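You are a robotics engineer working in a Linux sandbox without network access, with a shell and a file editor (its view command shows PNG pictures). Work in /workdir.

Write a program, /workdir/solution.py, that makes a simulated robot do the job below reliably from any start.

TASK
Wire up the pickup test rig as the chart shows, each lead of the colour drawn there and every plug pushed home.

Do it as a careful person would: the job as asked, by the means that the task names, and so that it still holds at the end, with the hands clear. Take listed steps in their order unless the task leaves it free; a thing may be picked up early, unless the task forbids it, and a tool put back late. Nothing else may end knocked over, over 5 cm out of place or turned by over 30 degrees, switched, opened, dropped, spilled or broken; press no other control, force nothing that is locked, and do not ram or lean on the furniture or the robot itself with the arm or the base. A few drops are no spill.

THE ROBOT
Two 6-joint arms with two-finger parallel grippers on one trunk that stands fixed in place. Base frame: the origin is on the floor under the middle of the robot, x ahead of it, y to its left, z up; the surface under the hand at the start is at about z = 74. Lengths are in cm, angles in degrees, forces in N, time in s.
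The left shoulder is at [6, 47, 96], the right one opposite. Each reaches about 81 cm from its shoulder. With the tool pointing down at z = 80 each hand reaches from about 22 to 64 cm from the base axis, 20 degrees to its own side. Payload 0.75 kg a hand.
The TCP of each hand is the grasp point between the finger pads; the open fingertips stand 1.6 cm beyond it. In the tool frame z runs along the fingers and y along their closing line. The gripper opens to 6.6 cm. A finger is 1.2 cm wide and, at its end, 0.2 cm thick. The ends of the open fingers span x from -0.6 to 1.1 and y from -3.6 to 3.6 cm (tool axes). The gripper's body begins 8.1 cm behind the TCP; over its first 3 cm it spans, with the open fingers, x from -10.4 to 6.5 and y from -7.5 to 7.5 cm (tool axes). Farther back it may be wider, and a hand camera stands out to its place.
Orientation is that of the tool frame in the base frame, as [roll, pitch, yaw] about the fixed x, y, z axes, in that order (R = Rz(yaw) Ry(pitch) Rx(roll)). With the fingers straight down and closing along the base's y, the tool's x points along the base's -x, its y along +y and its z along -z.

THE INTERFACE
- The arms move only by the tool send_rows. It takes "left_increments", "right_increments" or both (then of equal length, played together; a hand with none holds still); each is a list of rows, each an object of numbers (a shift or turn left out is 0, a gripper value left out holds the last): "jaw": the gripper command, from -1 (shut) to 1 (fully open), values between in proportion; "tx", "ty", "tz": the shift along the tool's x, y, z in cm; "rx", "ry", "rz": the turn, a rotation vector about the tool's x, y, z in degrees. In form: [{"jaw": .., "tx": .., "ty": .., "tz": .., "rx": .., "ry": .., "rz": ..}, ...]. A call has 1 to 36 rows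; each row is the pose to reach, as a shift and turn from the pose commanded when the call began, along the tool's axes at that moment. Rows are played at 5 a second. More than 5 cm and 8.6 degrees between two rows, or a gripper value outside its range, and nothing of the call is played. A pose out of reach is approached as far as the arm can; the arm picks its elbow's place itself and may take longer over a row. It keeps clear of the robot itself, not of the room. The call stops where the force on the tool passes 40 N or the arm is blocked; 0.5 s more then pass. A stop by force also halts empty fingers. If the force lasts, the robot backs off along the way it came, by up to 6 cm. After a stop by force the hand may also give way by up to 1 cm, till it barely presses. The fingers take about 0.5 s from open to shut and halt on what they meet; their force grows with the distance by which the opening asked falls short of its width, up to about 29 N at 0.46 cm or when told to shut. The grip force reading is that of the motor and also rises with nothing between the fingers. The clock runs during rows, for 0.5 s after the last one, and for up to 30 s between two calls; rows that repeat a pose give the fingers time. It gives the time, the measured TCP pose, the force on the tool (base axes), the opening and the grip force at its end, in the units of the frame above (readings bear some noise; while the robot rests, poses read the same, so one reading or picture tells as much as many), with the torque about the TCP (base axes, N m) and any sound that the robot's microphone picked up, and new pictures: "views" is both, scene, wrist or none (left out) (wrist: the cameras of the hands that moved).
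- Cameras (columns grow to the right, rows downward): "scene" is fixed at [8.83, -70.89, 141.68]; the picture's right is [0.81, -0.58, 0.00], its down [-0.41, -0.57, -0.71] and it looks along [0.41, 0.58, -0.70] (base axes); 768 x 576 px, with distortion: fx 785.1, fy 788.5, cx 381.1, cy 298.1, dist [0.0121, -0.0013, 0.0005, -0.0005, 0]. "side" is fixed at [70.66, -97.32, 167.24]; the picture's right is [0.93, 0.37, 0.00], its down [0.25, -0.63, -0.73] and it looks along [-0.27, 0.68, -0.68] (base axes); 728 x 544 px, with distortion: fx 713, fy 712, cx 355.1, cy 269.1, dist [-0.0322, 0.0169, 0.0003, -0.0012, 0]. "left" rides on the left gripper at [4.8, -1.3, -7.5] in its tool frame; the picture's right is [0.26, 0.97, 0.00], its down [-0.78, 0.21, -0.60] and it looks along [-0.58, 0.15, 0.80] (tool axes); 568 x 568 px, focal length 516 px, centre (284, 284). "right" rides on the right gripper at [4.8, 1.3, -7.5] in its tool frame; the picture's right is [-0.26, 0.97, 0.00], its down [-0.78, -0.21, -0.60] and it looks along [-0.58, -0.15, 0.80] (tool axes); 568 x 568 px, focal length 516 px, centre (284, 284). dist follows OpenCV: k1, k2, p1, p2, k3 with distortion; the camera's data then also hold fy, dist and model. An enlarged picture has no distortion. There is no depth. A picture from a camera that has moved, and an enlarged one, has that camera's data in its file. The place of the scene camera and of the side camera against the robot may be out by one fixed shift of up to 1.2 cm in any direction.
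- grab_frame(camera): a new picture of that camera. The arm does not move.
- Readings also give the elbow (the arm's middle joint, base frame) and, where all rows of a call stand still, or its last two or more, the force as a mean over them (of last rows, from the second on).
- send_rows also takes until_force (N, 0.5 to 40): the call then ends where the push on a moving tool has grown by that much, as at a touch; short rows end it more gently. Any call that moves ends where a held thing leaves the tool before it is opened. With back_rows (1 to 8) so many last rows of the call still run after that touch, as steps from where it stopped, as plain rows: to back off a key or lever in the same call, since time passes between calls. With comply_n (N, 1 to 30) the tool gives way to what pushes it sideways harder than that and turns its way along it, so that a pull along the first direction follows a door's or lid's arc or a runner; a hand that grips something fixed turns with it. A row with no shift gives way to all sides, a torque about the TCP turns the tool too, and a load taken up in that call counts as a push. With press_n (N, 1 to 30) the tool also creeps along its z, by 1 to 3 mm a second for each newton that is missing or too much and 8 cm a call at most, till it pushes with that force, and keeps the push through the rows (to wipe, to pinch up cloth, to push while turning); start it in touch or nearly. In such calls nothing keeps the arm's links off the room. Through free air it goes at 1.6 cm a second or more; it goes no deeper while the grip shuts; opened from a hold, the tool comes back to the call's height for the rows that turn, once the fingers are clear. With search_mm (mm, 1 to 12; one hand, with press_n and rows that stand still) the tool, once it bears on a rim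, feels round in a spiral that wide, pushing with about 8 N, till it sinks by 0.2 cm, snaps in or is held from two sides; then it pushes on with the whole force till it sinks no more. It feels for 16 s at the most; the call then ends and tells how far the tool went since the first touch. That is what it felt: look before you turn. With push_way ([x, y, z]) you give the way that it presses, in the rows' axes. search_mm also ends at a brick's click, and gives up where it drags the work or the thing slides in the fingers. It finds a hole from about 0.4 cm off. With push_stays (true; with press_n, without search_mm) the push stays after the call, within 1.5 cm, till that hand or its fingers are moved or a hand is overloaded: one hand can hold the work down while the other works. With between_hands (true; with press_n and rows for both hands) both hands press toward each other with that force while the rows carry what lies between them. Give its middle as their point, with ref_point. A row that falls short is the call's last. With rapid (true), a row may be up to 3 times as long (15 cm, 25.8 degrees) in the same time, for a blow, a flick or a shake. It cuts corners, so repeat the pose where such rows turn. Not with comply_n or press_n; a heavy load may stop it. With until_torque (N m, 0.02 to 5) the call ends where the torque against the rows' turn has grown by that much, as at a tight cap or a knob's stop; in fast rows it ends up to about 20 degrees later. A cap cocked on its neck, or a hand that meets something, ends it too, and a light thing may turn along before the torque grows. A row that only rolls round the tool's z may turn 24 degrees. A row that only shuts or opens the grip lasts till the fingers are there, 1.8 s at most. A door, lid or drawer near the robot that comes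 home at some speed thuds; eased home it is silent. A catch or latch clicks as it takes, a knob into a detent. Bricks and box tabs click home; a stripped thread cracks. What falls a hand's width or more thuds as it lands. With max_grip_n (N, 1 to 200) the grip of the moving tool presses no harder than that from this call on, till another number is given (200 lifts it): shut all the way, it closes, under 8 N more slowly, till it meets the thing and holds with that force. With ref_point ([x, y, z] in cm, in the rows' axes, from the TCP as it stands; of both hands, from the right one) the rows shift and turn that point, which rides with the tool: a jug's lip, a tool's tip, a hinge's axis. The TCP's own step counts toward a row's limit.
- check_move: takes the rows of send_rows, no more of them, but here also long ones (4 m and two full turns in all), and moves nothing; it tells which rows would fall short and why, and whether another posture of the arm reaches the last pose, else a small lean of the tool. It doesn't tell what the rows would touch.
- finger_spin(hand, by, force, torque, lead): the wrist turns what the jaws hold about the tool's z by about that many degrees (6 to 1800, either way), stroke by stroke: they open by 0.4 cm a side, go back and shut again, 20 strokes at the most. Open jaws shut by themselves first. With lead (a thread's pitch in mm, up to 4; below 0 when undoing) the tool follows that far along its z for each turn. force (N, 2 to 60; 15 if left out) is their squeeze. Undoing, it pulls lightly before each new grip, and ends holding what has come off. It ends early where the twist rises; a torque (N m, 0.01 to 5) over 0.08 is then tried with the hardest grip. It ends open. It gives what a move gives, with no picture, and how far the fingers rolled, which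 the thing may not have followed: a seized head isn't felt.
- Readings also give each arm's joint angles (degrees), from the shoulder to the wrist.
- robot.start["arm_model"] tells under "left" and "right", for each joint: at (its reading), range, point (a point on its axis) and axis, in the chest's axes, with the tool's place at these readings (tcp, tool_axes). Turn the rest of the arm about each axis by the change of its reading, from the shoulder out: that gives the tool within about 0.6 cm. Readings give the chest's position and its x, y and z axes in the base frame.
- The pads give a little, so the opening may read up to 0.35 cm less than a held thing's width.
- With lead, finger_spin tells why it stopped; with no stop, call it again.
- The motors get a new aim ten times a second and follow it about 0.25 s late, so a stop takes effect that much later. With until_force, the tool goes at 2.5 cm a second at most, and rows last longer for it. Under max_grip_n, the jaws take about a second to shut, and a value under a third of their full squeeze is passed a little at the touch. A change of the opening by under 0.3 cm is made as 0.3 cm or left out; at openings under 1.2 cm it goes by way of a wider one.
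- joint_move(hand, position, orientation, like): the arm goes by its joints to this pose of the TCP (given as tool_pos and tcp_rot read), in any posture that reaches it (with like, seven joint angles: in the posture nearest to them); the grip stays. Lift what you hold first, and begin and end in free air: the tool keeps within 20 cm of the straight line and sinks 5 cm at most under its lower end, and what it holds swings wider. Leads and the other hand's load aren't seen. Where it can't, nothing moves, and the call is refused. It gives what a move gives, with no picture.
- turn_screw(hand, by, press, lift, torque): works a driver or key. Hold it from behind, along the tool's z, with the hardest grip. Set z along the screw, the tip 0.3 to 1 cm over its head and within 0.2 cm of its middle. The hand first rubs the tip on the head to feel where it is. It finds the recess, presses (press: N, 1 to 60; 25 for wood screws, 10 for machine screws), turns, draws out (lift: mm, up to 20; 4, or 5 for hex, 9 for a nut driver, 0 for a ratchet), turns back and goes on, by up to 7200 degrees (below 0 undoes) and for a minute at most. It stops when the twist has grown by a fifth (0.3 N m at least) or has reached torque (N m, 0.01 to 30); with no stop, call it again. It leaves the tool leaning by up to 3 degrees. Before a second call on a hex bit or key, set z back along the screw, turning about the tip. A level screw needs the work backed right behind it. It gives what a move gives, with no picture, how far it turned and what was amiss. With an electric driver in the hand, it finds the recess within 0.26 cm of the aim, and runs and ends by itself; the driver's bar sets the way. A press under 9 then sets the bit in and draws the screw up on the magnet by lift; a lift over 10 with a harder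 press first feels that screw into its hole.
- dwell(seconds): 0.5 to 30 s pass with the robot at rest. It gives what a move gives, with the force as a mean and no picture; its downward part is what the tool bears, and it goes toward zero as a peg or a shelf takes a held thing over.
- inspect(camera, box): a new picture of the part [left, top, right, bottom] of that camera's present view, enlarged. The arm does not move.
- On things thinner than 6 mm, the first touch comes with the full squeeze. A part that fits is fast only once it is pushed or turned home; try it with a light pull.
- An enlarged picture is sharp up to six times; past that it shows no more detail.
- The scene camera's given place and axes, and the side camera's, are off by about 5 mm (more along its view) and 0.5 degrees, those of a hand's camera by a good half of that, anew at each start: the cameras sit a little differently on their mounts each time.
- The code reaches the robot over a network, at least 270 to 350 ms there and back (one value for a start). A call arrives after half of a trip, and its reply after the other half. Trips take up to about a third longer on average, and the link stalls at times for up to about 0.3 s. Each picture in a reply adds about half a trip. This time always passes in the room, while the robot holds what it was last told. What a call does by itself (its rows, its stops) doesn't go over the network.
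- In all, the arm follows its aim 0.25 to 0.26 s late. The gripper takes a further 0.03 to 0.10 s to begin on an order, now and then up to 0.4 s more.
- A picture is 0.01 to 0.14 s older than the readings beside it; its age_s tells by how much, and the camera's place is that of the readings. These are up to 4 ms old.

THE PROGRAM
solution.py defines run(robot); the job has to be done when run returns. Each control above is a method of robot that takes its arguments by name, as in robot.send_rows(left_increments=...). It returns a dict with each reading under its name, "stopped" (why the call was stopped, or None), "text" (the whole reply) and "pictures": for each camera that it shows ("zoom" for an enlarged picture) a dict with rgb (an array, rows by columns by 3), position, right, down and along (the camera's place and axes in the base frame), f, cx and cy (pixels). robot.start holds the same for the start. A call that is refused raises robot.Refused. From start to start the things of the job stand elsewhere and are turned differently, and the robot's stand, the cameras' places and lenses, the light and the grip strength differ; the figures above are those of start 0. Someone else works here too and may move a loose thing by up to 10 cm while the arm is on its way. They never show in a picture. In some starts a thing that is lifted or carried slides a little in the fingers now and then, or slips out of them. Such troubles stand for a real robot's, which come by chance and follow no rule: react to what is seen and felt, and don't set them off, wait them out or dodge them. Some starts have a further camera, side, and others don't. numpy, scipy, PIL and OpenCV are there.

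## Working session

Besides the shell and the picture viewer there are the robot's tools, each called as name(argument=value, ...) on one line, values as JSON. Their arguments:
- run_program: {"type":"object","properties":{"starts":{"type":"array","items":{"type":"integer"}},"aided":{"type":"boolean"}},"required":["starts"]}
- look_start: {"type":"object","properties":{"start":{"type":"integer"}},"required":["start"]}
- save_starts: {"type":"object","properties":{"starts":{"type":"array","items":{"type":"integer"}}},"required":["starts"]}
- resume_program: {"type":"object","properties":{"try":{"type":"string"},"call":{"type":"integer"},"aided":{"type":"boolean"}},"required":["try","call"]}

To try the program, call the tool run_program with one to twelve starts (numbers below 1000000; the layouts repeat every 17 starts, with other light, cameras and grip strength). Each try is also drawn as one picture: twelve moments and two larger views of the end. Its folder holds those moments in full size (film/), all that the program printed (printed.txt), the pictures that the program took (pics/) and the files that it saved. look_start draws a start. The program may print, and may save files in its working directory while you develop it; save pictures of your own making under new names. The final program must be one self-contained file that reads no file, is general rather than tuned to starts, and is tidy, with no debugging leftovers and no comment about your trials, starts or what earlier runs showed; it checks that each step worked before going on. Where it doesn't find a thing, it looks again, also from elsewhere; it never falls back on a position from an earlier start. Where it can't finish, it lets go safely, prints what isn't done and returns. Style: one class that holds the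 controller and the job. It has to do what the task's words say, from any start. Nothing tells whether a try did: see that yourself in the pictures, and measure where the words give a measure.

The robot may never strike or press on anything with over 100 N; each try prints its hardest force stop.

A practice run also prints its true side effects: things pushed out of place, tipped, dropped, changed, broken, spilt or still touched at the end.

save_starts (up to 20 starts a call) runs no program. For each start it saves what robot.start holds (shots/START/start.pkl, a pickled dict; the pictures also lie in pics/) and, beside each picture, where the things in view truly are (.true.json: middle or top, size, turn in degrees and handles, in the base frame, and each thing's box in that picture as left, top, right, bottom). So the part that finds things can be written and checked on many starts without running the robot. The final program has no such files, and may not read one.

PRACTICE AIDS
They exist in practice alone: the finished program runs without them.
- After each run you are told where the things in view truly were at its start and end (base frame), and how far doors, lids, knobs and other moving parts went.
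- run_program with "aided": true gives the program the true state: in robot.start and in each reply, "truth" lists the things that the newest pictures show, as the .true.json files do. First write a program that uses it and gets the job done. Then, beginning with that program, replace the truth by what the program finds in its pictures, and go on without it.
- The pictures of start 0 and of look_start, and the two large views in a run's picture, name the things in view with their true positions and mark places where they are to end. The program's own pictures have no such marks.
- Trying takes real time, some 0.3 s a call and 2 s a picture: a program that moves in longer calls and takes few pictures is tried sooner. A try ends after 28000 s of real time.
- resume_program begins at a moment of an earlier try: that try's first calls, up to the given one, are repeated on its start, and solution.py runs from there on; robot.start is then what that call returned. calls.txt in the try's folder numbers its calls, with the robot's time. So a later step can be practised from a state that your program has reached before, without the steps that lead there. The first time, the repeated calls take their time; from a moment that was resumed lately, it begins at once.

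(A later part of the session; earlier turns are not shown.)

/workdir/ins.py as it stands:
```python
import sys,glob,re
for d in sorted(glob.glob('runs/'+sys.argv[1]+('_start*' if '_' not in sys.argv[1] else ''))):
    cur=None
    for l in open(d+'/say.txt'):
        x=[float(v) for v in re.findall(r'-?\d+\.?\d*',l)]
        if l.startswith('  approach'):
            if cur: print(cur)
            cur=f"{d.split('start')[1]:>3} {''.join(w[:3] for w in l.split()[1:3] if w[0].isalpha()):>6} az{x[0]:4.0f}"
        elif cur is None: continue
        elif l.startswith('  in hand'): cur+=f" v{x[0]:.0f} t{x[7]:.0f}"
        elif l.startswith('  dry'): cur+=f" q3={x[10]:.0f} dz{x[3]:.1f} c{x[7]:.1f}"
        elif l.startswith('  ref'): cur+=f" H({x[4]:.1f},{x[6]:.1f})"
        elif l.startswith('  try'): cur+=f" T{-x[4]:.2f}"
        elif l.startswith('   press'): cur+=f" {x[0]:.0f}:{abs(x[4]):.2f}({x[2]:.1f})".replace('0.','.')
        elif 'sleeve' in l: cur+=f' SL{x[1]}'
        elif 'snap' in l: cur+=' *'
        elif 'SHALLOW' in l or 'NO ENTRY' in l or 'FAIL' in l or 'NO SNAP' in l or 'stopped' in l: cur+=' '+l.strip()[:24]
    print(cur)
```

```bash
cd /workdir/src; cat b_vision.py
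```

```text
# ---------------------------------------------------------------- pictures

def make_view(picture):
    U, _, V = np.linalg.svd(np.array([picture['right'], picture['down'], picture['along']]).T)
    view = SimpleNamespace(rgb=picture['rgb'], T=pose(U @ V, picture['position']),
                           f=np.array([picture['f'], picture.get('fy', picture['f'])], float),
                           c=np.array([picture['cx'], picture['cy']], float) - .5)
    if 'dist' in picture:
        K = np.array([[view.f[0], 0, view.c[0]], [0, view.f[1], view.c[1]], [0, 0, 1]])
        view.rgb = cv2.undistort(view.rgb, K, np.array(picture['dist'], float))
    return view


def project(view, points, T=None):
    T = view.T if T is None else T
    d = (np.asarray(points, float) - T[:3, 3]) @ T[:3, :3]
    return d[..., :2] / np.maximum(d[..., 2:], 1e-3) * view.f + view.c


def ray(view, uv):
    return unit(np.concatenate([(uv - view.c) / view.f, np.ones(uv.shape[:-1] + (1,))], -1) @ view.T[:3, :3].T)


def hit(view, uv, z):
    """Where the rays through these pixels meet the height z."""
    d = ray(view, uv)
    return view.T[:3, 3] + d * (z - view.T[2, 3]) / d[..., 2:]


def scale(view, points):
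    """Pixels for a cm at about the distance of these points."""
    return view.f[0] / np.median(length(points - view.T[:3, 3]))


def sample(image, uv):
    """The image's values at a table of pixels; zero outside it."""
    parts = np.array_split(uv.astype(np.float32), len(uv) // 30000 + 1)
    return np.dstack([np.concatenate([cv2.remap(np.ascontiguousarray(image[..., k:k + 4]), p, None, cv2.INTER_LINEAR)
                                      for p in parts]) for k in range(0, image.shape[2], 4)])


def top_view(view, centre, half, z, res):
    """The picture laid out flat at height z, res pixels to a cm; where it is valid; and each pixel's place."""
    spans = [c - h + np.arange(int(2 * h * res) + 1) / res for c, h in zip(centre, half)]
    places = np.stack(np.meshgrid(*spans, [z], indexing='ij'), -1)[:, :, 0]
    uv = project(view, places).astype(np.float32)
    valid = ((uv > 0) & (uv < np.array(view.rgb.shape[1::-1]) - 1)).all(-1)
    flat = cv2.remap(view.rgb, uv, None, cv2.INTER_LINEAR, borderMode=cv2.BORDER_REPLICATE)
    return flat.astype(np.float32), valid, places


def ring_mean(image, inner, outer, res):
    n = int(outer * res + 1)
    r = np.hypot(*np.mgrid[-n:n + 1, -n:n + 1])
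    kernel = np.clip(outer * res - r + .5, 0, 1) * (np.clip(r - inner * res + .5, 0, 1) if inner else 1)
    return cv2.filter2D(image.astype(np.float32), -1, kernel / kernel.sum())


def rough_rig(view):
    """The rig's middle, from the green, purple and orange boxes in its front row."""
    flat, valid, places = top_view(view, (45, 0), (35, 35), TOP, 4)
    r, g, b = np.moveaxis(cv2.GaussianBlur(flat, (0, 0), 1) + 4, 2, 0)
    boxes = {11: (g > 1.2 * r) & (g > 1.1 * b), 0: (b > 1.35 * g) & (r > 1.08 * g), -11: (r > 1.45 * g) & (g > 1.7 * b)}
    score = sum(np.roll(cv2.blur((mask & valid).astype(np.float32), (33, 25)), -4 * y, 1) for y, mask in boxes.items())
    return places.reshape(-1, 3)[cv2.GaussianBlur(score, (0, 0), 3).argmax(), :2] + [10.8, 0]


def empty_sockets(view, rig, res=16):
    """Dark holes in bright rings on top of the rig: column, row and clearness of each."""
    flat, valid, places = top_view(view, rig, (19, 22), TOP, res)
    grey = flat.min(2)
    ring, hole = ring_mean(grey, .38, .6, res), ring_mean(grey, 0, .2, res)
    uneven = np.sqrt(np.maximum(ring_mean(grey * grey, .38, .6, res) - ring * ring, 0))
    tint = ring_mean(flat.max(2) - grey, .38, .6, res)
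    score = (ring - hole) / (uneven + .06 * ring + .15 * tint + 2) * (ring_mean(valid, .38, .6, res) > .99)
    r, found = int(.42 * res), []
    disc = np.hypot(*np.mgrid[-r:r + 1, -r:r + 1]) <= r
    for i, j in np.argwhere(((score == maximum_filter(score, res)) & (score > 1.6))[r:-r, r:-r]) + r:
        patch, depth = np.s_[i - r:i + r + 1, j - r:j + r + 1], ring[i, j] - hole[i, j]
        weight = np.clip(ring[i, j] - .25 * depth - grey[patch], 0, .5 * depth) * disc
        found.append([*project(view, np.tensordot(weight, places[patch]) / weight.sum()), score[i, j]])
    return np.reshape(found, (-1, 3))


def match_sockets(view, sockets, spots, most_turn, slack=1.0):
    """Pairs sockets with spots by turning the camera; gives the indices of both."""
    distance = length(sockets - view.T[:3, 3])
    wanted, seen = unit(sockets - view.T[:3, 3]), ray(view, spots[:, :2])
    pairs = np.argwhere(wanted @ seen.T > np.cos(np.radians(most_turn)))
    best, match = 0, np.zeros((2, 0), int)
    for k, (i, j) in enumerate(pairs):
        for m, n in pairs[:k]:
            if i == m or j == n or abs(length(wanted[i] - wanted[m]) / length(seen[j] - seen[n]) - 1) > .1:
                continue
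            U, _, V = np.linalg.svd(wanted[[i, m]].T @ seen[[j, n]])
            R = U @ np.diag([1, 1, np.linalg.det(U @ V)]) @ V
            angle = np.degrees(np.arccos(np.clip((np.trace(R) - 1) / 2, -1, 1)))
            miss = length(wanted[:, None] - seen @ R.T) * distance[:, None]
            good = np.nonzero(miss.min(1) < slack)[0]
            nearest = miss.argmin(1)[good]
            score = (1 - .4 * miss[good, nearest] / slack) @ np.minimum(spots[nearest, 2], 4) - .1 * angle
            if angle < most_turn and score > best:
                best, match = score, (good, nearest)
    return match


def hole_pixel(view, socket, spread=.5, res=40):
    """Where the socket's hole is seen at close range; where it is expected, if it is hidden."""
    flat, valid, places = top_view(view, socket, (2, 2), socket[2], res)
    grey = cv2.GaussianBlur(np.log(flat.min(2) + 4), (0, 0), 2.5)
    ring = [np.roll(grey, np.round(19 * heading(a)[:2]).astype(int), (0, 1)) for a in range(0, 360, 30)]
    off = length(project(view, places) - project(view, socket)) / scale(view, socket)
    rough = (np.sort(ring, 0)[2:8].mean(0) - ring_mean(grey, 0, .19, res)) * valid * np.exp(-.5 * (off / spread) ** 2)
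    near = length(places - places.reshape(-1, 3)[rough.argmax()]) < .25
    fine = (ring_mean(grey, .36, .56, res) - ring_mean(grey, 0, .2, res)) * valid * near
    return project(view, places.reshape(-1, 3)[fine.argmax()] if fine.max() > .5 else socket)


def log_colour(view, blur):
    return np.log(cv2.GaussianBlur(view.rgb.astype(np.float32), (0, 0), blur) + 4)


def wood_colour(views):
    """The table's log colour, against which a camera's colours are judged."""
    L = np.log(np.reshape([view.rgb for view in views], (-1, 3)) + 4.)
    red, blue = L[:, 0] - L[:, 1], L[:, 2] - L[:, 1]
    wood = (red > .02) & (red < .35) & (blue < -.12) & (blue > -.75) & (L[:, 1] > np.log(85))
    return np.median(L[wood], 0) if wood.sum() > 50 else np.log([175., 150, 105])


def ramp(x, start, end):
    return np.clip((x - start) / (end - start), 0, 1)


def paint(L, colour):
    """How much log colours, less that of the wood, look like a lead's colour, from 0 to 1."""
    light, red, blue = L[..., 1], L[..., 0] - L[..., 1], L[..., 2] - L[..., 1]
    if colour == 'red':
        return ramp(red, .25, .6) * ramp(blue, -.45, -.18)
    if colour == 'yellow':
        return ramp(blue, -.2, -.5) * ramp(abs(red), .36, .24)
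    if colour == 'green':
        return ramp(red, -.3, -.6) * ramp(blue, .55, .3)
    if colour == 'blue':
        return ramp(blue, .47, .66) * ramp(red, -.24, -.42)
    neutral = ramp(abs(red + .15), .4, .25) * ramp(blue, .85, .65)
    return ramp(light, -.2, -.5) * neutral * np.maximum(ramp(blue, .12, .25), ramp(light, -1, -1.4))


def layers(view, colour, blur, gloss=0, past_fingers=True):
    """For each pixel: three log colours, its paint with highlights up to gloss wide filled in, and whether it
    shows the room rather than a finger."""
    L = log_colour(view, blur) - view.wood
    shown = np.ones(L.shape[:2], np.uint8)
    if past_fingers:
        for finger in np.split(moved(view.tool, finger_points(view.width)), 2):
            cv2.fillConvexPoly(shown, cv2.convexHull(project(view, finger).astype(np.int32)), 0)
    painted = cv2.morphologyEx((paint(L, colour) * shown).astype(np.float32), cv2.MORPH_CLOSE,
                               cv2.getStructuringElement(cv2.MORPH_ELLIPSE, (int(gloss) | 1,) * 2))
    return np.dstack([L, painted, shown]).astype(np.float32)


def fingertip_shift(views):
    """Where the open fingertips are seen, from where the camera's place would put them (tool axes)."""
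    view, image = views[0], np.median([log_colour(view, .8) for view in views], 0)
    T, points, outward = inverse(view.tool) @ view.T, [], []
    for side in (-1, 1):
        corners = np.array([(-.2, 0, 1.6), (.8, 0, 1.6), (.8, .12, 1.6), (1, .85, .6)]) + ACROSS * view.width / 2
        corners[:, 1] *= side
        uv = project(view, corners, T)
        for i in (0, 2):
            normal = unit((uv[i + 1] - uv[i])[::-1] * [1, -1])
            points += list(between(corners[i:i + 2], np.linspace(.08, .92, 8), (0, 1)))
            outward += [normal * np.sign(normal @ (uv[i] - uv.mean(0)))] * 8
    shift = np.zeros(3)
    for half, step, band in (((.7, .5, .9), .06, 4), ((.22,) * 3, .03, 1.3), ((.075,) * 3, .01, 1.3)):
        shifts = grid(shift, half, step)
        uv, out = project(view, shifts[:, None] + points, T), band * np.array(outward)
        edge = (sample(image, uv + out) - sample(image, uv - out)).mean(2).clip(0)
        shift = shifts[np.log((edge / (edge + .5)).reshape(len(shifts), 4, -1).mean(2) + .05).mean(1).argmax()]
    return shift


# ---------------------------------------------------------------- plugs and cords
# A plug's pose is the middle of its body and its axis, which points toward the pin.

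INSIDE = np.array([*product((-1, -.35, .35, 1), (-.4, 0, .4)), (-1.6, 0), (-2, 0), (-2.5, 0)]).T
FLAT = np.eye(3)[:2]
FLAT_AXES = np.array([heading(a) for a in range(0, 360, 15)])


def directions(spacing):
    """Unit vectors all round, about this many degrees apart."""
    return np.array([lean(azimuth, tilt)[:, 2] for tilt in np.arange(spacing / 2, 180, spacing) for azimuth
                     in np.linspace(0, 360, int(360 / spacing * np.sin(np.radians(tilt))), endpoint=False)])


ALL_AXES, DIRECTIONS = np.array([axis for axis in directions(20) if slant_of(axis) < 140]), directions(7)


def outline(colour, close):
    """Points on a plug's outline, as columns: along, across, the radius of the rim that the point lies on,
    the way out (along, across), and the part of the outline that it belongs to."""
    pin, r, rows = PIN[colour], .275 if colour == 'red' else .175, []
    end = BODY + pin
    for s in (-1, 1):
        rows += [(BODY + pin * f, s * r, 0, 0, s, 4) for f in (.35, .55, .75)]
        if close:
            rows += [(a, s * .62, 0, 0, s, 0) for a in np.linspace(-1.1, 1.1, 6)]
            rows += [(BODY + .04, s * b, .6, 1, 0, 1) for b in (.06, .24, .34)]
            rows += [(-BODY, s * b, .64, -1, 0, 2) for b in (.44, .5)]
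            rows += [(a, s * b, 0, 0, s, 3) for a, b in ((-1.6, .36), (-1.9, .325), (-2.2, .29))]
            rows += [(end, s * r * .2, r * .5, 1, 0, 5), (end - .08, s * r * .7, 0, .45, s * .9, 5)]
        else:
            rows += [(a, s * .63, 0, 0, s, s > 0) for a in np.linspace(-1.1, 1.1, 6)]
            rows += [(BODY, s * b, .66, 1, 0, 2) for b in (.36, .48)] + [(-BODY, s * .48, .66, -1, 0, 3)]
            rows += [(a, s * b, 0, 0, s, 3) for a, b in ((-1.7, .34), (-2.1, .29))]
            rows += [(end, s * r * .3, r * .6, 1, 0, 4)]
    return np.array(rows).T


def plug_pixels(view, T, middles, axes, shape, band):
    """For plugs at these poses: the pixels just inside the outline, those just outside it, and some on the body."""
    along, across, rim, out_along, out_across, _ = shape
    eye = T[:3, 3] - middles
    side = unit(np.cross(axes, eye))
    frame = np.stack([axes, side, np.cross(side, axes)], 1)
    facing = np.sign((eye * axes).sum(1)[:, None] - along)
    bulge = -out_along * facing * np.sqrt(np.maximum(rim ** 2 - across ** 2, 0))

    def pixels(*place):
        return project(view, middles[:, None] + np.stack(np.broadcast_arrays(*place), -1) @ frame, T)

    return (pixels(along - band * out_along, across - band * out_across, bulge),
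            pixels(along + band * out_along, across + band * out_across, bulge), pixels(*INSIDE, 0))


def likeness(views, images, colour, middles, axes, band):
    """How well plugs at these poses fit the pictures, from 0 to 1."""
    shape = outline(colour, False)
    parts = np.eye(5)[shape[5].astype(int)]
    fill = fill_count = edge = edge_count = 0
    for view, image in zip(views, images):
        inner, outer, body = (sample(image, uv) for uv in plug_pixels(view, view.T, middles, axes, shape, band))
        fill, fill_count = fill + (body[..., 3] * body[..., 4]).sum(1), fill_count + body[..., 4].sum(1)
        shown, step = inner[..., 4] * outer[..., 4], length((inner - outer)[..., :3])
        edge, edge_count = edge + (shown * step / (step + .3)) @ parts, edge_count + shown @ parts
    return fill / (fill_count + 1) * np.exp(np.log((edge + .1) / (edge_count + .5)).mean(1))


def polish(score, middle, axis, moves, size, halvings):
    """Pattern search for the best pose; a move is a shift and a change of the axis."""
    steps = np.array(list(product((0, -1, 1), repeat=len(moves)))) @ moves
    for _ in range(40):
        middles, axes = middle + size * steps[:, :3], unit(axis + size * steps[:, 3:])
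        scores = score(middles, axes)
        best = scores.argmax()
        middle, axis = middles[best], axes[best]
        if best == 0:
            size, halvings = size / 2, halvings - 1
            if not halvings:
                break
    return SimpleNamespace(middle=middle, axis=axis, score=scores[best])


def find_plugs(views, colour, points, axes, least, shifts=np.eye(3)):
    """The plugs of a colour near these points and axes, best first. The first axis is always tried. A plug may leave
    its point by these shifts only; one that can't rise lies flat."""
    scales = [scale(view, points) for view in views]
    images = [layers(view, colour, max(.05 * s, .7), .8 * s) for view, s in zip(views, scales)]
    looks = np.array([sample(cv2.GaussianBlur(image[..., 3:], (0, 0), .2 * s), project(view, points)[:, None])[:, 0]
                      for view, image, s in zip(views, images, scales)])
    shown = looks[..., 1] > .9
    points = points[((looks[..., 0] * shown).sum(0) > .6 * shown.sum(0)) & (shown.sum(0) > (len(shifts) == 3))]
    if not len(points):
        return []
    scores = np.array([likeness(views, images, colour, points, np.tile(axis, (len(points), 1)), .22) for axis in axes])

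    def refined(point, axis):
        turns = square_to(axis) if np.any(shifts @ UP) else np.cross(UP, axis)[None]
        moves = np.block([[shifts, 0 * shifts], [0 * turns, .6 * turns]])
        return polish(partial(likeness, views, images, colour, band=.1), point, axis, moves, .12, 4)

    found = []
    for _ in range(8):
        if scores.max() < .7 * least:
            break
        near = length(points - points[scores.max(0).argmax()]) < .8
        starts = {0, *np.argsort(-scores[:, near].max(1))[:3]}
        plug = max((refined(points[(scores[k] * near).argmax()], axes[k]) for k in starts), key=lambda fit: fit.score)
        scores[:, near | (length(points - plug.middle) < 1.1)] = 0
        found.append(plug)
    found.sort(key=lambda plug: -plug.score)
    return [plug for k, plug in enumerate(found)
            if plug.score > least and all(length(plug.middle - better.middle) > .9 for better in found[:k])]


def held_plug(views, colour, guess):
    """The pose, in the tool frame, of the plug between the fingers. Only edges that stay put in all views count."""
    view, shape = views[0], outline(colour, True)
    T, askew = inverse(view.tool) @ view.T, np.cross(ACROSS, guess.axis)
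    images = [layers(other, colour, 1.1, 35, False)[..., :4] for other in views]
    part = shape[5].astype(int)
    parts, band = np.eye(6)[part] / np.bincount(part), np.array([.08, .05, .14, .07, .04, .045])[part]
    along_pin = (BODY + PIN[colour] - np.arange(.07, .6, .075))[:, None]

    def score(middles, axes):
        inner, outer, body = plug_pixels(view, T, middles, axes, shape, band)
        pin = project(view, middles[:, None] + along_pin * axes[:, None], T)
        steps = [length((sample(i, inner) - sample(i, outer))[..., :3]) for i in images]
        step = np.exp(np.log(np.add(steps, .03)).mean(0))
        fill = np.mean([sample(i, body)[..., 3].mean(1) for i in images], 0)
        broken = np.mean([length(np.diff(sample(i, pin)[..., :3], axis=1)).max(1) for i in images], 0)
        odd = .5 * np.minimum(broken, .6) + .02 * np.log1p((axes @ askew / .07) ** 2) + .02 * (axes[:, 1] / .03) ** 2
        return np.sqrt(fill) * np.exp(np.log((step / (step + .4)) @ parts).mean(1) - odd)

    middles = guess.middle + grid((0, 0, 0), (1.21, .21, 0), .06) @ [guess.axis, ACROSS, askew]
    axes = [turn(ACROSS * angle) @ guess.axis for angle in range(-30, 31, 3)]
    scores = np.array([score(middles, np.tile(axis, (len(middles), 1))) for axis in axes])
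    fits = []
    for k in np.argsort(-scores.max(1))[:3]:
        shifts, turns = np.array([axes[k], ACROSS]), np.array([np.cross(ACROSS, axes[k]) * .8, ACROSS * .3])
        moves = np.block([[shifts, 0 * shifts], [0 * turns, turns]])
        fits.append(polish(score, middles[scores[k].argmax()], axes[k], moves, .03, 3))
    return max(fits, key=lambda fit: fit.score)


def plug_slip(before, after, plug):
    """How far a held plug has slid through the fingers between two views, by the rear end of its body."""
    rear, near = project(before, moved(before.tool, plug.middle - plug.axis * [[BODY], [BODY - .1]]))
    template, window = (cv2.getRectSubPix(log_colour(view, 1), size, tuple(rear))
                        for view, size in ((before, (44, 28)), (after, (64, 88))))
    pixels = cv2.matchTemplate(window, template, cv2.TM_CCOEFF_NORMED).max(1).argmax() - 30
    return abs(pixels) * .1 / length(near - rear)


def cord_likeness(view, image, lines, halves):
    """How clearly a cord runs along each line of points, with its edges within one of these distances."""
    side = unit(np.cross(lines[:, -1:] - lines[:, :1], lines - view.T[:3, 3]))
    middle = sample(image, project(view, lines))
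    step = np.max([np.min([length((sample(image, project(view, lines + side * half * way)) - middle)[..., :3])
                           for way in (-1, 1)], 0) for half in halves], 0)
    return (middle[..., 3] * step / (step + .3)).mean(1)


def follow_cord(views, colour, plug, stride=1.3):
    """Points on the cord, a stride apart, from the sleeve of a hanging plug on."""
    images = [layers(view, colour, .8, 5) for view in views]
    paths, scores = plug.middle - plug.axis * np.array([[[2.6 - stride], [2.6]]]), np.zeros(1)
    for _ in range(5):
        straight = unit(paths[:, -1] - paths[:, -2]) @ DIRECTIONS.T
        old, new = np.nonzero(straight > .6)
        lines = paths[old, -1:] + DIRECTIONS[new, None] * np.linspace(.25, 1, 4)[:, None] * stride
        fit = np.prod([cord_likeness(view, image, lines, [.33]) + .2 for view, image in zip(views, images)], 0)
        scores = scores[old] + np.log(fit) + 1.5 * straight[old, new] + .3 * DIRECTIONS[new, 2]
        best = np.argsort(-scores)[:40]
        paths, scores = np.concatenate([paths[old[best]], lines[best, -1:]], 1), scores[best]
    return paths[0, 1:]


def cord_in_fingers(view, colour):
    """How clearly a cord or a plug's sleeve of this colour runs out of the shut fingers on the camera's side."""
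    lines = [[(x, y + slope * (x - .6), z + .35 * x) for x in np.linspace(1.4, 2.8, 10)]
             for y, z, slope in product(np.arange(-.3, .31, .1), (-.5, .3, 1.1), np.arange(-.6, .61, .05))]
    return cord_likeness(view, layers(view, colour, 1.5, 0, False), moved(view.tool, lines), (.36, .55, .85)).max()
```

```bash
cd /workdir; f(){ awk -v a="$2" -v b="$3" '/ step /{for(i=1;i<=NF;i++) if($i=="call") c=$(i+1)} c>=a && c<=b' runs/050_start$1/say.txt | cut -c1-150; }; f 48 60 400 | grep -v 'slide' | head -150
```

```text
 step yellow ['middle pickup'] [] None cord call 73 t 240.0
  hanging [36, 37] [([-0.2, -0.36, 0.11], [-0.03, -0.09, -1. ], 0.77)]
  take -30 1.22 38
  take 15 1.14 39
  seat [-0.28 -0.82 -6.28] [-0.02 -0.08 -1. ] 1.14
  seated 1.1 24.6 45
 step yellow ['middle pickup'] [] plug None call 100 t 289.8
  approach selector middle -85.59 49.87
  carried [0.07 -0.16 0.14] [[-3.0, 3.1, 1.1]]
  in hand 48 [-0.45 0.06 0.64] was [0.2 0. 1.19] tilt 50.27 50.02 0.73
  ref 49 stroke err [0.22 0.01 -0.07] hole [0.07 0.02 -0.07] seen [-0.14 0.06 0. ]
   slip 0.0
  try [0. 0.] got [0.12 -0.01 -0.09]
   press 5.0 tilt 49.60 [0.18 0.09 0.01] F [-8.19 -2.8 10.7 ] 1.08
   slip 0.05 50
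  try [-0.04 -0. ] got [0.09 -0. -0.13]
   press 5.0 tilt 49.47 [0.11 -0.02 -0.21] F [-5.71 -2.22 7.8 ] 1.08
   slip 0.05 51
   press 6.0 tilt 51.79 [0.06 -0. -0.39] F [-10.18 -2.98 12.4 ] 1.08
   shift 1 53
   press 9.0 tilt 53.22 [0.21 0.02 -0.44] F [-7.28 -2.39 14.6 ] 1.08
   shift 3 54
   press 9.0 tilt 56.07 [0.26 -0.01 -0.47] F [-6.11 -2.65 12.5 ] 1.08
   shift 3 55
   press 9.0 tilt 49.64 [0.13 0.02 -0.54] F [-8.41 -3.78 13.7 ] 1.1
   shift 7 56
   press 11.0 tilt 53.22 [0.27 -0.05 -0.65] F [-7.92 -3.89 15.3 ] 1.08
   shift 12 57
  SHALLOW
   press -3.0 tilt 49.64 [-0.01 0.02 0.01] F [0.35 0.64 -0.2 ] 1.08
   press -6.0 tilt 49.64 [0.04 0.02 0.18] F [-1.54 -1.4 0.1 ] 1.1
   press -9.0 tilt 49.64 [0.61 0.86 1.48] F [5.84 2.81 -0.3 ] 1.08
  in hand 60 [-0.54 0.06 0.57] was [-0.45 0.06 0.64] tilt 51.30 50.27 0.62
  ref 61 stroke err [-0.04 0. -0.29] hole [0.74 -0.05 -0.29] seen [-0.15 0.03 0. ]
   slip 0.0
  try [0. 0.] got [0.07 -0.01 -0.07]
   press 5.0 tilt 50.73 [-0.11 -0. -0.13] F [-6.96 -2.76 7.7 ] 1.08
   slip 0.0 62
   press 6.0 tilt 52.59 [0.03 0.01 -0.23] F [-5.15 -1.52 8.5 ] 1.08
   shift 0 64
   press 9.0 tilt 54.02 [0.11 0.01 -0.33] F [-4.13 -1.54 12.6 ] 1.08
   shift 0 65
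   press 9.0 tilt 56.87 [0.2 -0.01 -0.41] F [-2.7 -1.55 12.2 ] 1.08
   shift 1 66
   press 9.0 tilt 50.45 [0.18 -0.04 -0.5 ] F [-3.43 -1.6 11.2 ] 1.08
   shift 3 67
   press 11.0 tilt 54.02 [0.23 -0.05 -0.57] F [-1.37 -0.62 13.1 ] 1.08
   shift 4 68
  SHALLOW
   press -3.0 tilt 50.45 [-0.11 0.53 0.14] F [4.84 2.41 0.3 ] 1.08
   press -6.0 tilt 50.45 [-0.03 0.62 0.65] F [4.05 0.23 0.4 ] 1.08
   press -9.0 tilt 50.45 [0.36 0.7 1.88] F [5.91 3.09 -0.1 ] 1.08
  in hand 71 [-0.76 0.08 0.4 ] was [-0.54 0.06 0.57] tilt 44.96 51.30 0.46
  ref 72 stroke err [0.01 0.08 -0.09] hole [2.51 -0.29 -0.69] seen [0.51 -0.02 0. ]
   slip 0.07
  NO ENTRY
  in hand 75 [-0.77 0.14 0.39] was [-0.76 0.08 0.4 ] tilt 37.84 44.96 0.42
  in hand 78 [-0.77 0.12 0.38] was [-0.77 0.14 0.39] tilt 38.01 37.84 0.51
  ref 79 stroke err [-0.07 -0.08 -0.02] hole [1.43 -0.28 -0.73] seen [-0.05 -0.09 0. ]
   slip 0.49
  NO ENTRY
FAIL the plug does not go into selector middle call 168 [1.08, 2.98]
  shot 1
 step yellow ['middle pickup'] [] plug None call 174 t 457.5
  pinch [43.31 -1.6 97.38] kink 0.0 azimuth 70 [-0.12 1.02 5.76]
  shot 2
FAIL the right hand does not have the cord call 183 [1.08, 0.0]
  shot 3
 step yellow ['middle pickup'] [] plug None call 188 t 486.8
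  pinch [43.45 -1.75 96.99] kink 0.0 azimuth 70 [-0.11 1.01 5.76]
  shot 4
FAIL the right hand does not have the cord call 196 [1.08, 0.0]
  shot 5
 step yellow ['middle pickup'] [] plug None call 201 t 514.2
  pinch [43.38 -1.81 96.74] kink 0.0 azimuth 70 [-0.09 0.99 5.76]
  shot 6
FAIL the right hand does not have the cord call 210 [1.08, 0.0]
  shot 7
 step yellow ['middle pickup'] [] None None call 220 t 554.5
  approach middle pickup -77.41 50.50
   press -3.0 tilt 50.0 [-0. 0.03 0. ] F [6.55 2.85 -7.6 ] 1.1
   press -6.0 tilt 50.0 [-0.01 0.04 0.02] F [5.56 1.75 -10.1 ] 1.1
   press -9.0 tilt 50.0 [-0.01 0.04 0.04] F [8.58 5.76 -8.7 ] 1.1
   press -12.0 tilt 50.0 [-0. 0.05 0.12] F [2.03 1.16 -11.2 ] 1.1
   press -15.0 tilt 50.0 [0.06 0.07 0.24] F [4.03 2.22 -13.9 ] 1.08
   press -18.0 tilt 50.0 [0.06 0.09 0.29] F [1.36 0.09 -14.5 ] 1.08
   press -20.0 tilt 50.0 [0.09 0.1 0.37] F [2.57 2.16 -15.9 ] 1.08
   press -22.0 tilt 50.0 [0.21 0.14 0.67] F [2.19 1.84 -13.3 ] 1.08
   press -24.0 tilt 50.0 [0.36 0.16 0.96] F [2.64 2.45 -13.4 ] 1.08
   TEXT ['heard: pop']
   press -26.0 tilt 50.0 [1.27 1.51 5.99] F [6.36 4.23 -3.1 ] 1.08
 step yellow [] [] plug None call 235 t 594.2
  hanging [89, 90] [([-2.46, -3.44, -0.54], [-0.51, -0.15, -0.85], 0.67)]
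  hanging [91, 92] [([0., -0.02, 0. ], [-0.47, -0.13, -0.87], 0.68)]
  pinch [37.86 0.87 105.12] kink 0.47 azimuth 80 [3.09 0.82 5.66]
 step yellow [] [] plug cord call 246 t 643.1
  approach middle pickup -77.41 50.50
  carried [-0.18 0.13 0.17] [[0.0, -0.8, 2.0], [0.1, 0.9, 2.2]]
  in hand 97 [0.15 0.07 1.08] was [0.15 0. 1.08] tilt 62.39 49.70 0.67
  in hand 100 [0.16 0.07 1.09] was [0.15 0.07 1.08] tilt 65.05 62.39 0.69
  in hand 103 [0.17 0.07 1.09] was [0.15 0.07 1.08] tilt 65.48 62.39 0.67
FAIL the plug has turned in the fingers call 260 [1.08, 0.15]
  shot 8
CAPPED
home 0 676.5
```

```bash
cd /workdir; cat m.py | head -30; python3 m.py 4 400 050_48 v38 v39 v40 v45 v48 v49 v51 v57 v60 v61 v68 v71
```

```text
import sys,cv2,glob,numpy as np
# usage: m.py cols size RUN s5 v115 ... [RUN2 ...]
cols,size=int(sys.argv[1]),int(sys.argv[2]); ims=[]
for a in sys.argv[3:]:
    if '_' in a: run=a.replace('_','_start'); continue
    r=a[1:].split('-')
    for n in range(int(r[0]),int(r[-1])+1):
        f=f"/workdir/runs/{run}/{'shots' if a[0]=='s' else 'views'}/{n:03d}.png"; im=cv2.imread(f)
        if im is None: continue
        ims.append(cv2.putText(cv2.resize(im,(size,size),interpolation=cv2.INTER_AREA),f"{run.split('start')[1]}:{a[0]}{n}",(4,18),0,.6,(0,255,255),2))
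while len(ims)%cols: ims.append(ims[0]*0)
cv2.imwrite('/workdir/view/a.png',np.vstack([np.hstack(ims[i:i+cols]) for i in range(0,len(ims),cols)]))
```

View /workdir/view/a.png

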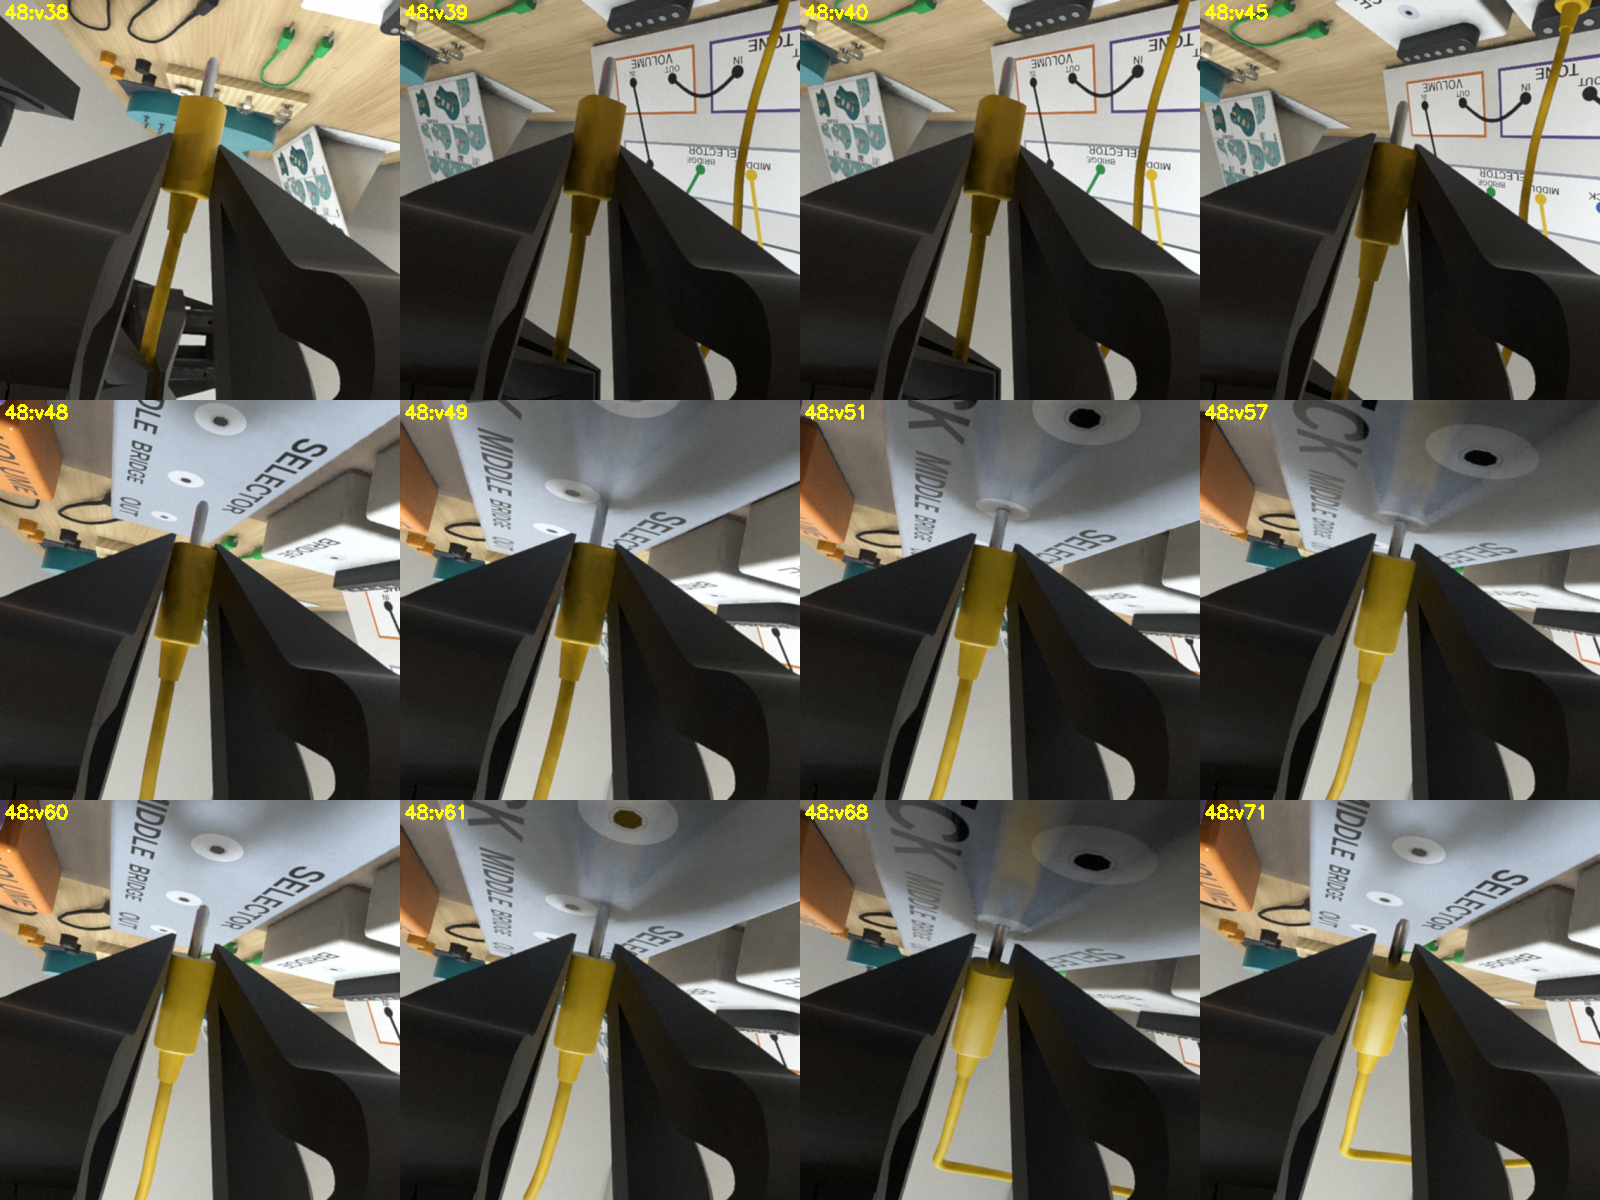

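```bash
cd /workdir; ls runs | sed 's/_start.*//' | uniq -c | tail -14 | tr '\n' ';'; echo; cat /tmp/ins.py; for r in 040 041 044 045 050; do echo == $r; python3 /tmp/ins.py $r 2>&1 | tail -6 | cut -c1-200; done
```

```text
     12 037;     12 038;     12 039;     10 040;     12 041;     10 042;     12 043;     12 044;     12 045;     12 046;      1 047;      1 048;      1 049;     12 050;
import re,glob,pickle,numpy as np,sys,collections
def vec(s): return np.array(s.split(),float)
def load(runs):
  S=[]
  for d in sorted(sum((glob.glob(f'runs/{r}_start*') for r in runs),[])):
    for part in open(d+'/say.txt').read().split('\n==')[1:]:
        if 'SABOTAGE' in part: continue
        col=re.search('yellow|blue|green|black|red',part).group(0); worker=re.search(r"worker='(\w+)",part).group(1)
        cur=None; kind='table'; w=None; bad=False; nplug=0
        for l in part.split('\n'):
            if l.startswith(' step'): st=l
            if l.startswith('  take'): kind='second' if 'None cord' in st else 'end'; w=float(l.split()[2])
            if l.startswith('  approach'): sock=' '.join(l.split()[1:-2]); az=float(l.split()[-2]); k,kind=kind,'table'; first=True; ww,w=w,None
            if l.startswith('  in hand'):
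                m=re.search(r'hand (\d+) \[([^]]*)\] was \[([^]]*)\] tilt ([\d.]+) ([\d.]+) ([\d.]+)',l); ih=dict(nv=int(m[1]),mid=vec(m[2]),was=vec(m[3]),tilt=float(m[4]),tilt0=float(m[5]),score=float(m[6]))
            if l.startswith('  ref'):
                m=re.search(r'ref (\d+) stroke err \[([^]]*)\] hole \[([^]]*)\] seen \[([^]]*)\]',l)
                cur=dict(ih,run=d[5:].replace('start',''),col=col,sock=sock,az=az,kind=k,w=ww,clean=not bad,n=int(m[1]),err=vec(m[2]),h=vec(m[3]),seen=vec(m[4]),ev=[],shifts=[],out=None,hand='left' if az<0 else 'right'); S.append(cur)
            elif cur and cur['out'] is None:
                if l.startswith('  try'): cur['ev'].append(('t',vec(re.search(r'got \[([^]]*)\]',l)[1])))
                elif l.startswith('   press'): cur['ev'].append(('p' if l.startswith('   press 5.0') else 'P',vec(re.search(r'\[([^]]*)\]',l)[1])))
                elif l.startswith('   shift'): cur['shifts'].append(int(l.split()[1]))
                elif 'snap' in l and 'TEXT' in l: cur['out']='snap'
                elif 'SHALLOW' in l: cur['out']='SHALLOW'
                elif 'NO ENTRY' in l: cur['out']='NOENTRY'
                elif l.startswith('  corner'): cur['out']='nosnap'
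                elif l.startswith('FAIL'): cur['out']='FAIL'
            if re.search('FAIL|SHALLOW|NO ENTRY',l): bad=True
  return [s for s in S if s['clean']]
if __name__=='__main__':
  S=load(sys.argv[1:]); np.set_printoptions(precision=2,suppress=True)
  for kind in('table','end','second'):
    for hand in('left','right'):
      s=[x for x in S if x['kind']==kind and x['hand']==hand and x['ev']]
      if not s: continue
      t1=np.array([x['ev'][0][1] for x in s])
      print(kind,hand,len(s),dict(collections.Counter(x['out'] for x in s)),'tries',np.bincount([sum(e[0]=='t' for e in x['ev']) for x in s])[1:],'z1 hist',np.histogram(-t1[:,2],[-1,.07,.15,.22,.3,.4,.5,2])[0])
      print('    mid',np.mean([x['mid'] for x in s],0),np.std([x['mid'] for x in s],0),'tilt %.1f %.1f'%(np.mean([x['tilt']-x['tilt0'] for x in s]),np.std([x['tilt']-x['tilt0'] for x in s])),'h',np.mean([x['h'] for x in s],0),np.std([x['h'] for x in s],0),'t1',t1.mean(0),t1.std(0),'shift',np.bincount([min(max(x['shifts']),9) for x in s if x['shifts']]))
== 040
table right 6 {'snap': 6} tries [5 1] z1 hist [1 0 0 0 4 1 0]
    mid [ 0.43 -0.05  1.43] [0.14 0.03 0.15] tilt 1.5 1.1 h [ 0.3   0.02 -0.16] [0.07 0.03 0.04] t1 [-0.02 -0.03 -0.31] [0.04 0.01 0.13] shift [4 2]
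end left 6 {'snap': 6} tries [6] z1 hist [0 1 1 0 4 0 0]
    mid [ 0.48 -0.01  1.4 ] [0.35 0.05 0.32] tilt -1.5 2.0 h [ 0.1  -0.11 -0.11] [0.26 0.16 0.15] t1 [-0.04 -0.02 -0.27] [0.04 0.05 0.08] shift [2 3 1]
end right 15 {'snap': 14, 'nosnap': 1} tries [13  2] z1 hist [1 0 1 2 8 3 0]
    mid [ 0.21 -0.01  1.11] [0.22 0.03 0.18] tilt -0.3 1.0 h [ 0.07  0.01 -0.04] [0.1  0.08 0.1 ] t1 [-0.04  0.   -0.32] [0.04 0.05 0.1 ] shift [9 4 2]
== 041
end right 1 {'snap': 1} tries [1] z1 hist [0 0 0 0 0 1 0]
    mid [ 0.27 -0.01  1.15] [0. 0. 0.] tilt 0.0 0.0 h [ 0.02 -0.03  0.09] [0. 0. 0.] t1 [-0.09  0.01 -0.42] [0. 0. 0.] shift [1]
second left 44 {'snap': 42, 'nosnap': 1, 'SHALLOW': 1} tries [41  1  2] z1 hist [ 3  6  1  6 17  9  2]
    mid [0.3  0.04 1.21] [0.15 0.05 0.1 ] tilt -0.2 1.3 h [ 0.25 -0.05 -0.13] [0.21 0.07 0.07] t1 [-0.03  0.02 -0.3 ] [0.07 0.04 0.14] shift [20 12  5  0  1  4  1  0  0  1]
second right 31 {'SHALLOW': 1, 'snap': 29, 'nosnap': 1} tries [29  2] z1 hist [ 2  0  0  1 19  8  1]
    mid [ 0.29 -0.02  1.2 ] [0.14 0.03 0.11] tilt -0.4 1.0 h [ 0.2   0.01 -0.09] [0.11 0.03 0.06] t1 [-0.05 -0.02 -0.35] [0.07 0.04 0.12] shift [21  7  2  0  0  0  0  0  0  1]
== 044
end right 11 {'nosnap': 1, 'snap': 10} tries [6 3 1 1] z1 hist [5 0 0 0 4 2 0]
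    mid [ 0.19 -0.02  1.12] [0.17 0.04 0.12] tilt -0.1 1.6 h [ 0.13  0.02 -0.07] [0.08 0.05 0.06] t1 [-0.02  0.01 -0.21] [0.09 0.05 0.16] shift [5 3 0 2 0 0 0 0 1]
second left 33 {'snap': 31, 'SHALLOW': 1, 'NOENTRY': 1} tries [27  5  0  0  0  1] z1 hist [ 3  3  1 10 10  6  0]
    mid [0.36 0.05 1.24] [0.17 0.04 0.11] tilt -0.4 1.5 h [ 0.27 -0.07 -0.17] [0.19 0.05 0.08] t1 [-0.01  0.04 -0.27] [0.07 0.04 0.13] shift [16  6  3  4  1  0  1  0  0  1]
second right 22 {'snap': 22} tries [21  1] z1 hist [ 1  1  0  2 14  4  0]
    mid [ 0.32 -0.04  1.23] [0.11 0.04 0.09] tilt -0.2 2.4 h [ 0.24  0.   -0.12] [0.21 0.05 0.1 ] t1 [-0.04 -0.02 -0.33] [0.06 0.05 0.1 ] shift [9 8 2 1 1 0 0 0 1]
== 045
end right 1 {'snap': 1} tries [1] z1 hist [0 0 0 0 1 0 0]
    mid [ 0.39 -0.02  1.26] [0. 0. 0.] tilt 2.0 0.0 h [ 0.21  0.07 -0.13] [0. 0. 0.] t1 [-0.05 -0.02 -0.35] [0. 0. 0.] shift [1]
second left 43 {'snap': 38, 'SHALLOW': 5} tries [40  2  1] z1 hist [ 3  4  1  7 20  8  0]
    mid [0.35 0.04 1.24] [0.13 0.04 0.1 ] tilt -0.6 1.8 h [ 0.28 -0.06 -0.16] [0.19 0.09 0.11] t1 [-0.02  0.03 -0.29] [0.07 0.05 0.12] shift [13 13  7  2  0  2  0  0  1  5]
second right 33 {'snap': 30, 'SHALLOW': 2, 'NOENTRY': 1} tries [29  3  0  1] z1 hist [ 2  3  0  2 21  5  0]
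    mid [ 0.33 -0.02  1.2 ] [0.15 0.03 0.1 ] tilt -0.5 1.8 h [ 0.21  0.02 -0.1 ] [0.14 0.03 0.1 ] t1 [-0.04 -0.02 -0.31] [0.06 0.04 0.11] shift [11 14  3  1  1  0  0  0  0  2]
== 050
end right 1 {'snap': 1} tries [1] z1 hist [0 0 0 0 0 1 0]
    mid [0.74 0.   1.7 ] [0. 0. 0.] tilt 0.2 0.0 h [ 0.    0.   -0.11] [0. 0. 0.] t1 [-0.04  0.06 -0.43] [0. 0. 0.] shift [1]
second left 37 {'snap': 31, 'nosnap': 2, 'SHALLOW': 2, 'NOENTRY': 2} tries [31  6] z1 hist [ 4  3  0 10 14  6  0]
    mid [0.22 0.05 1.15] [0.32 0.05 0.26] tilt -0.2 2.6 h [ 0.22 -0.07 -0.11] [0.19 0.07 0.11] t1 [-0.02  0.02 -0.29] [0.05 0.03 0.12] shift [24  8  1  0  0  0  0  0  0  2]
second right 28 {'snap': 27, 'nosnap': 1} tries [28] z1 hist [ 0  5  1  0 15  6  1]
    mid [ 0.18 -0.02  1.11] [0.22 0.02 0.17] tilt -0.7 1.9 h [ 0.18  0.02 -0.1 ] [0.14 0.03 0.08] t1 [-0.03 -0.01 -0.32] [0.07 0.03 0.12] shift [23  5]
```

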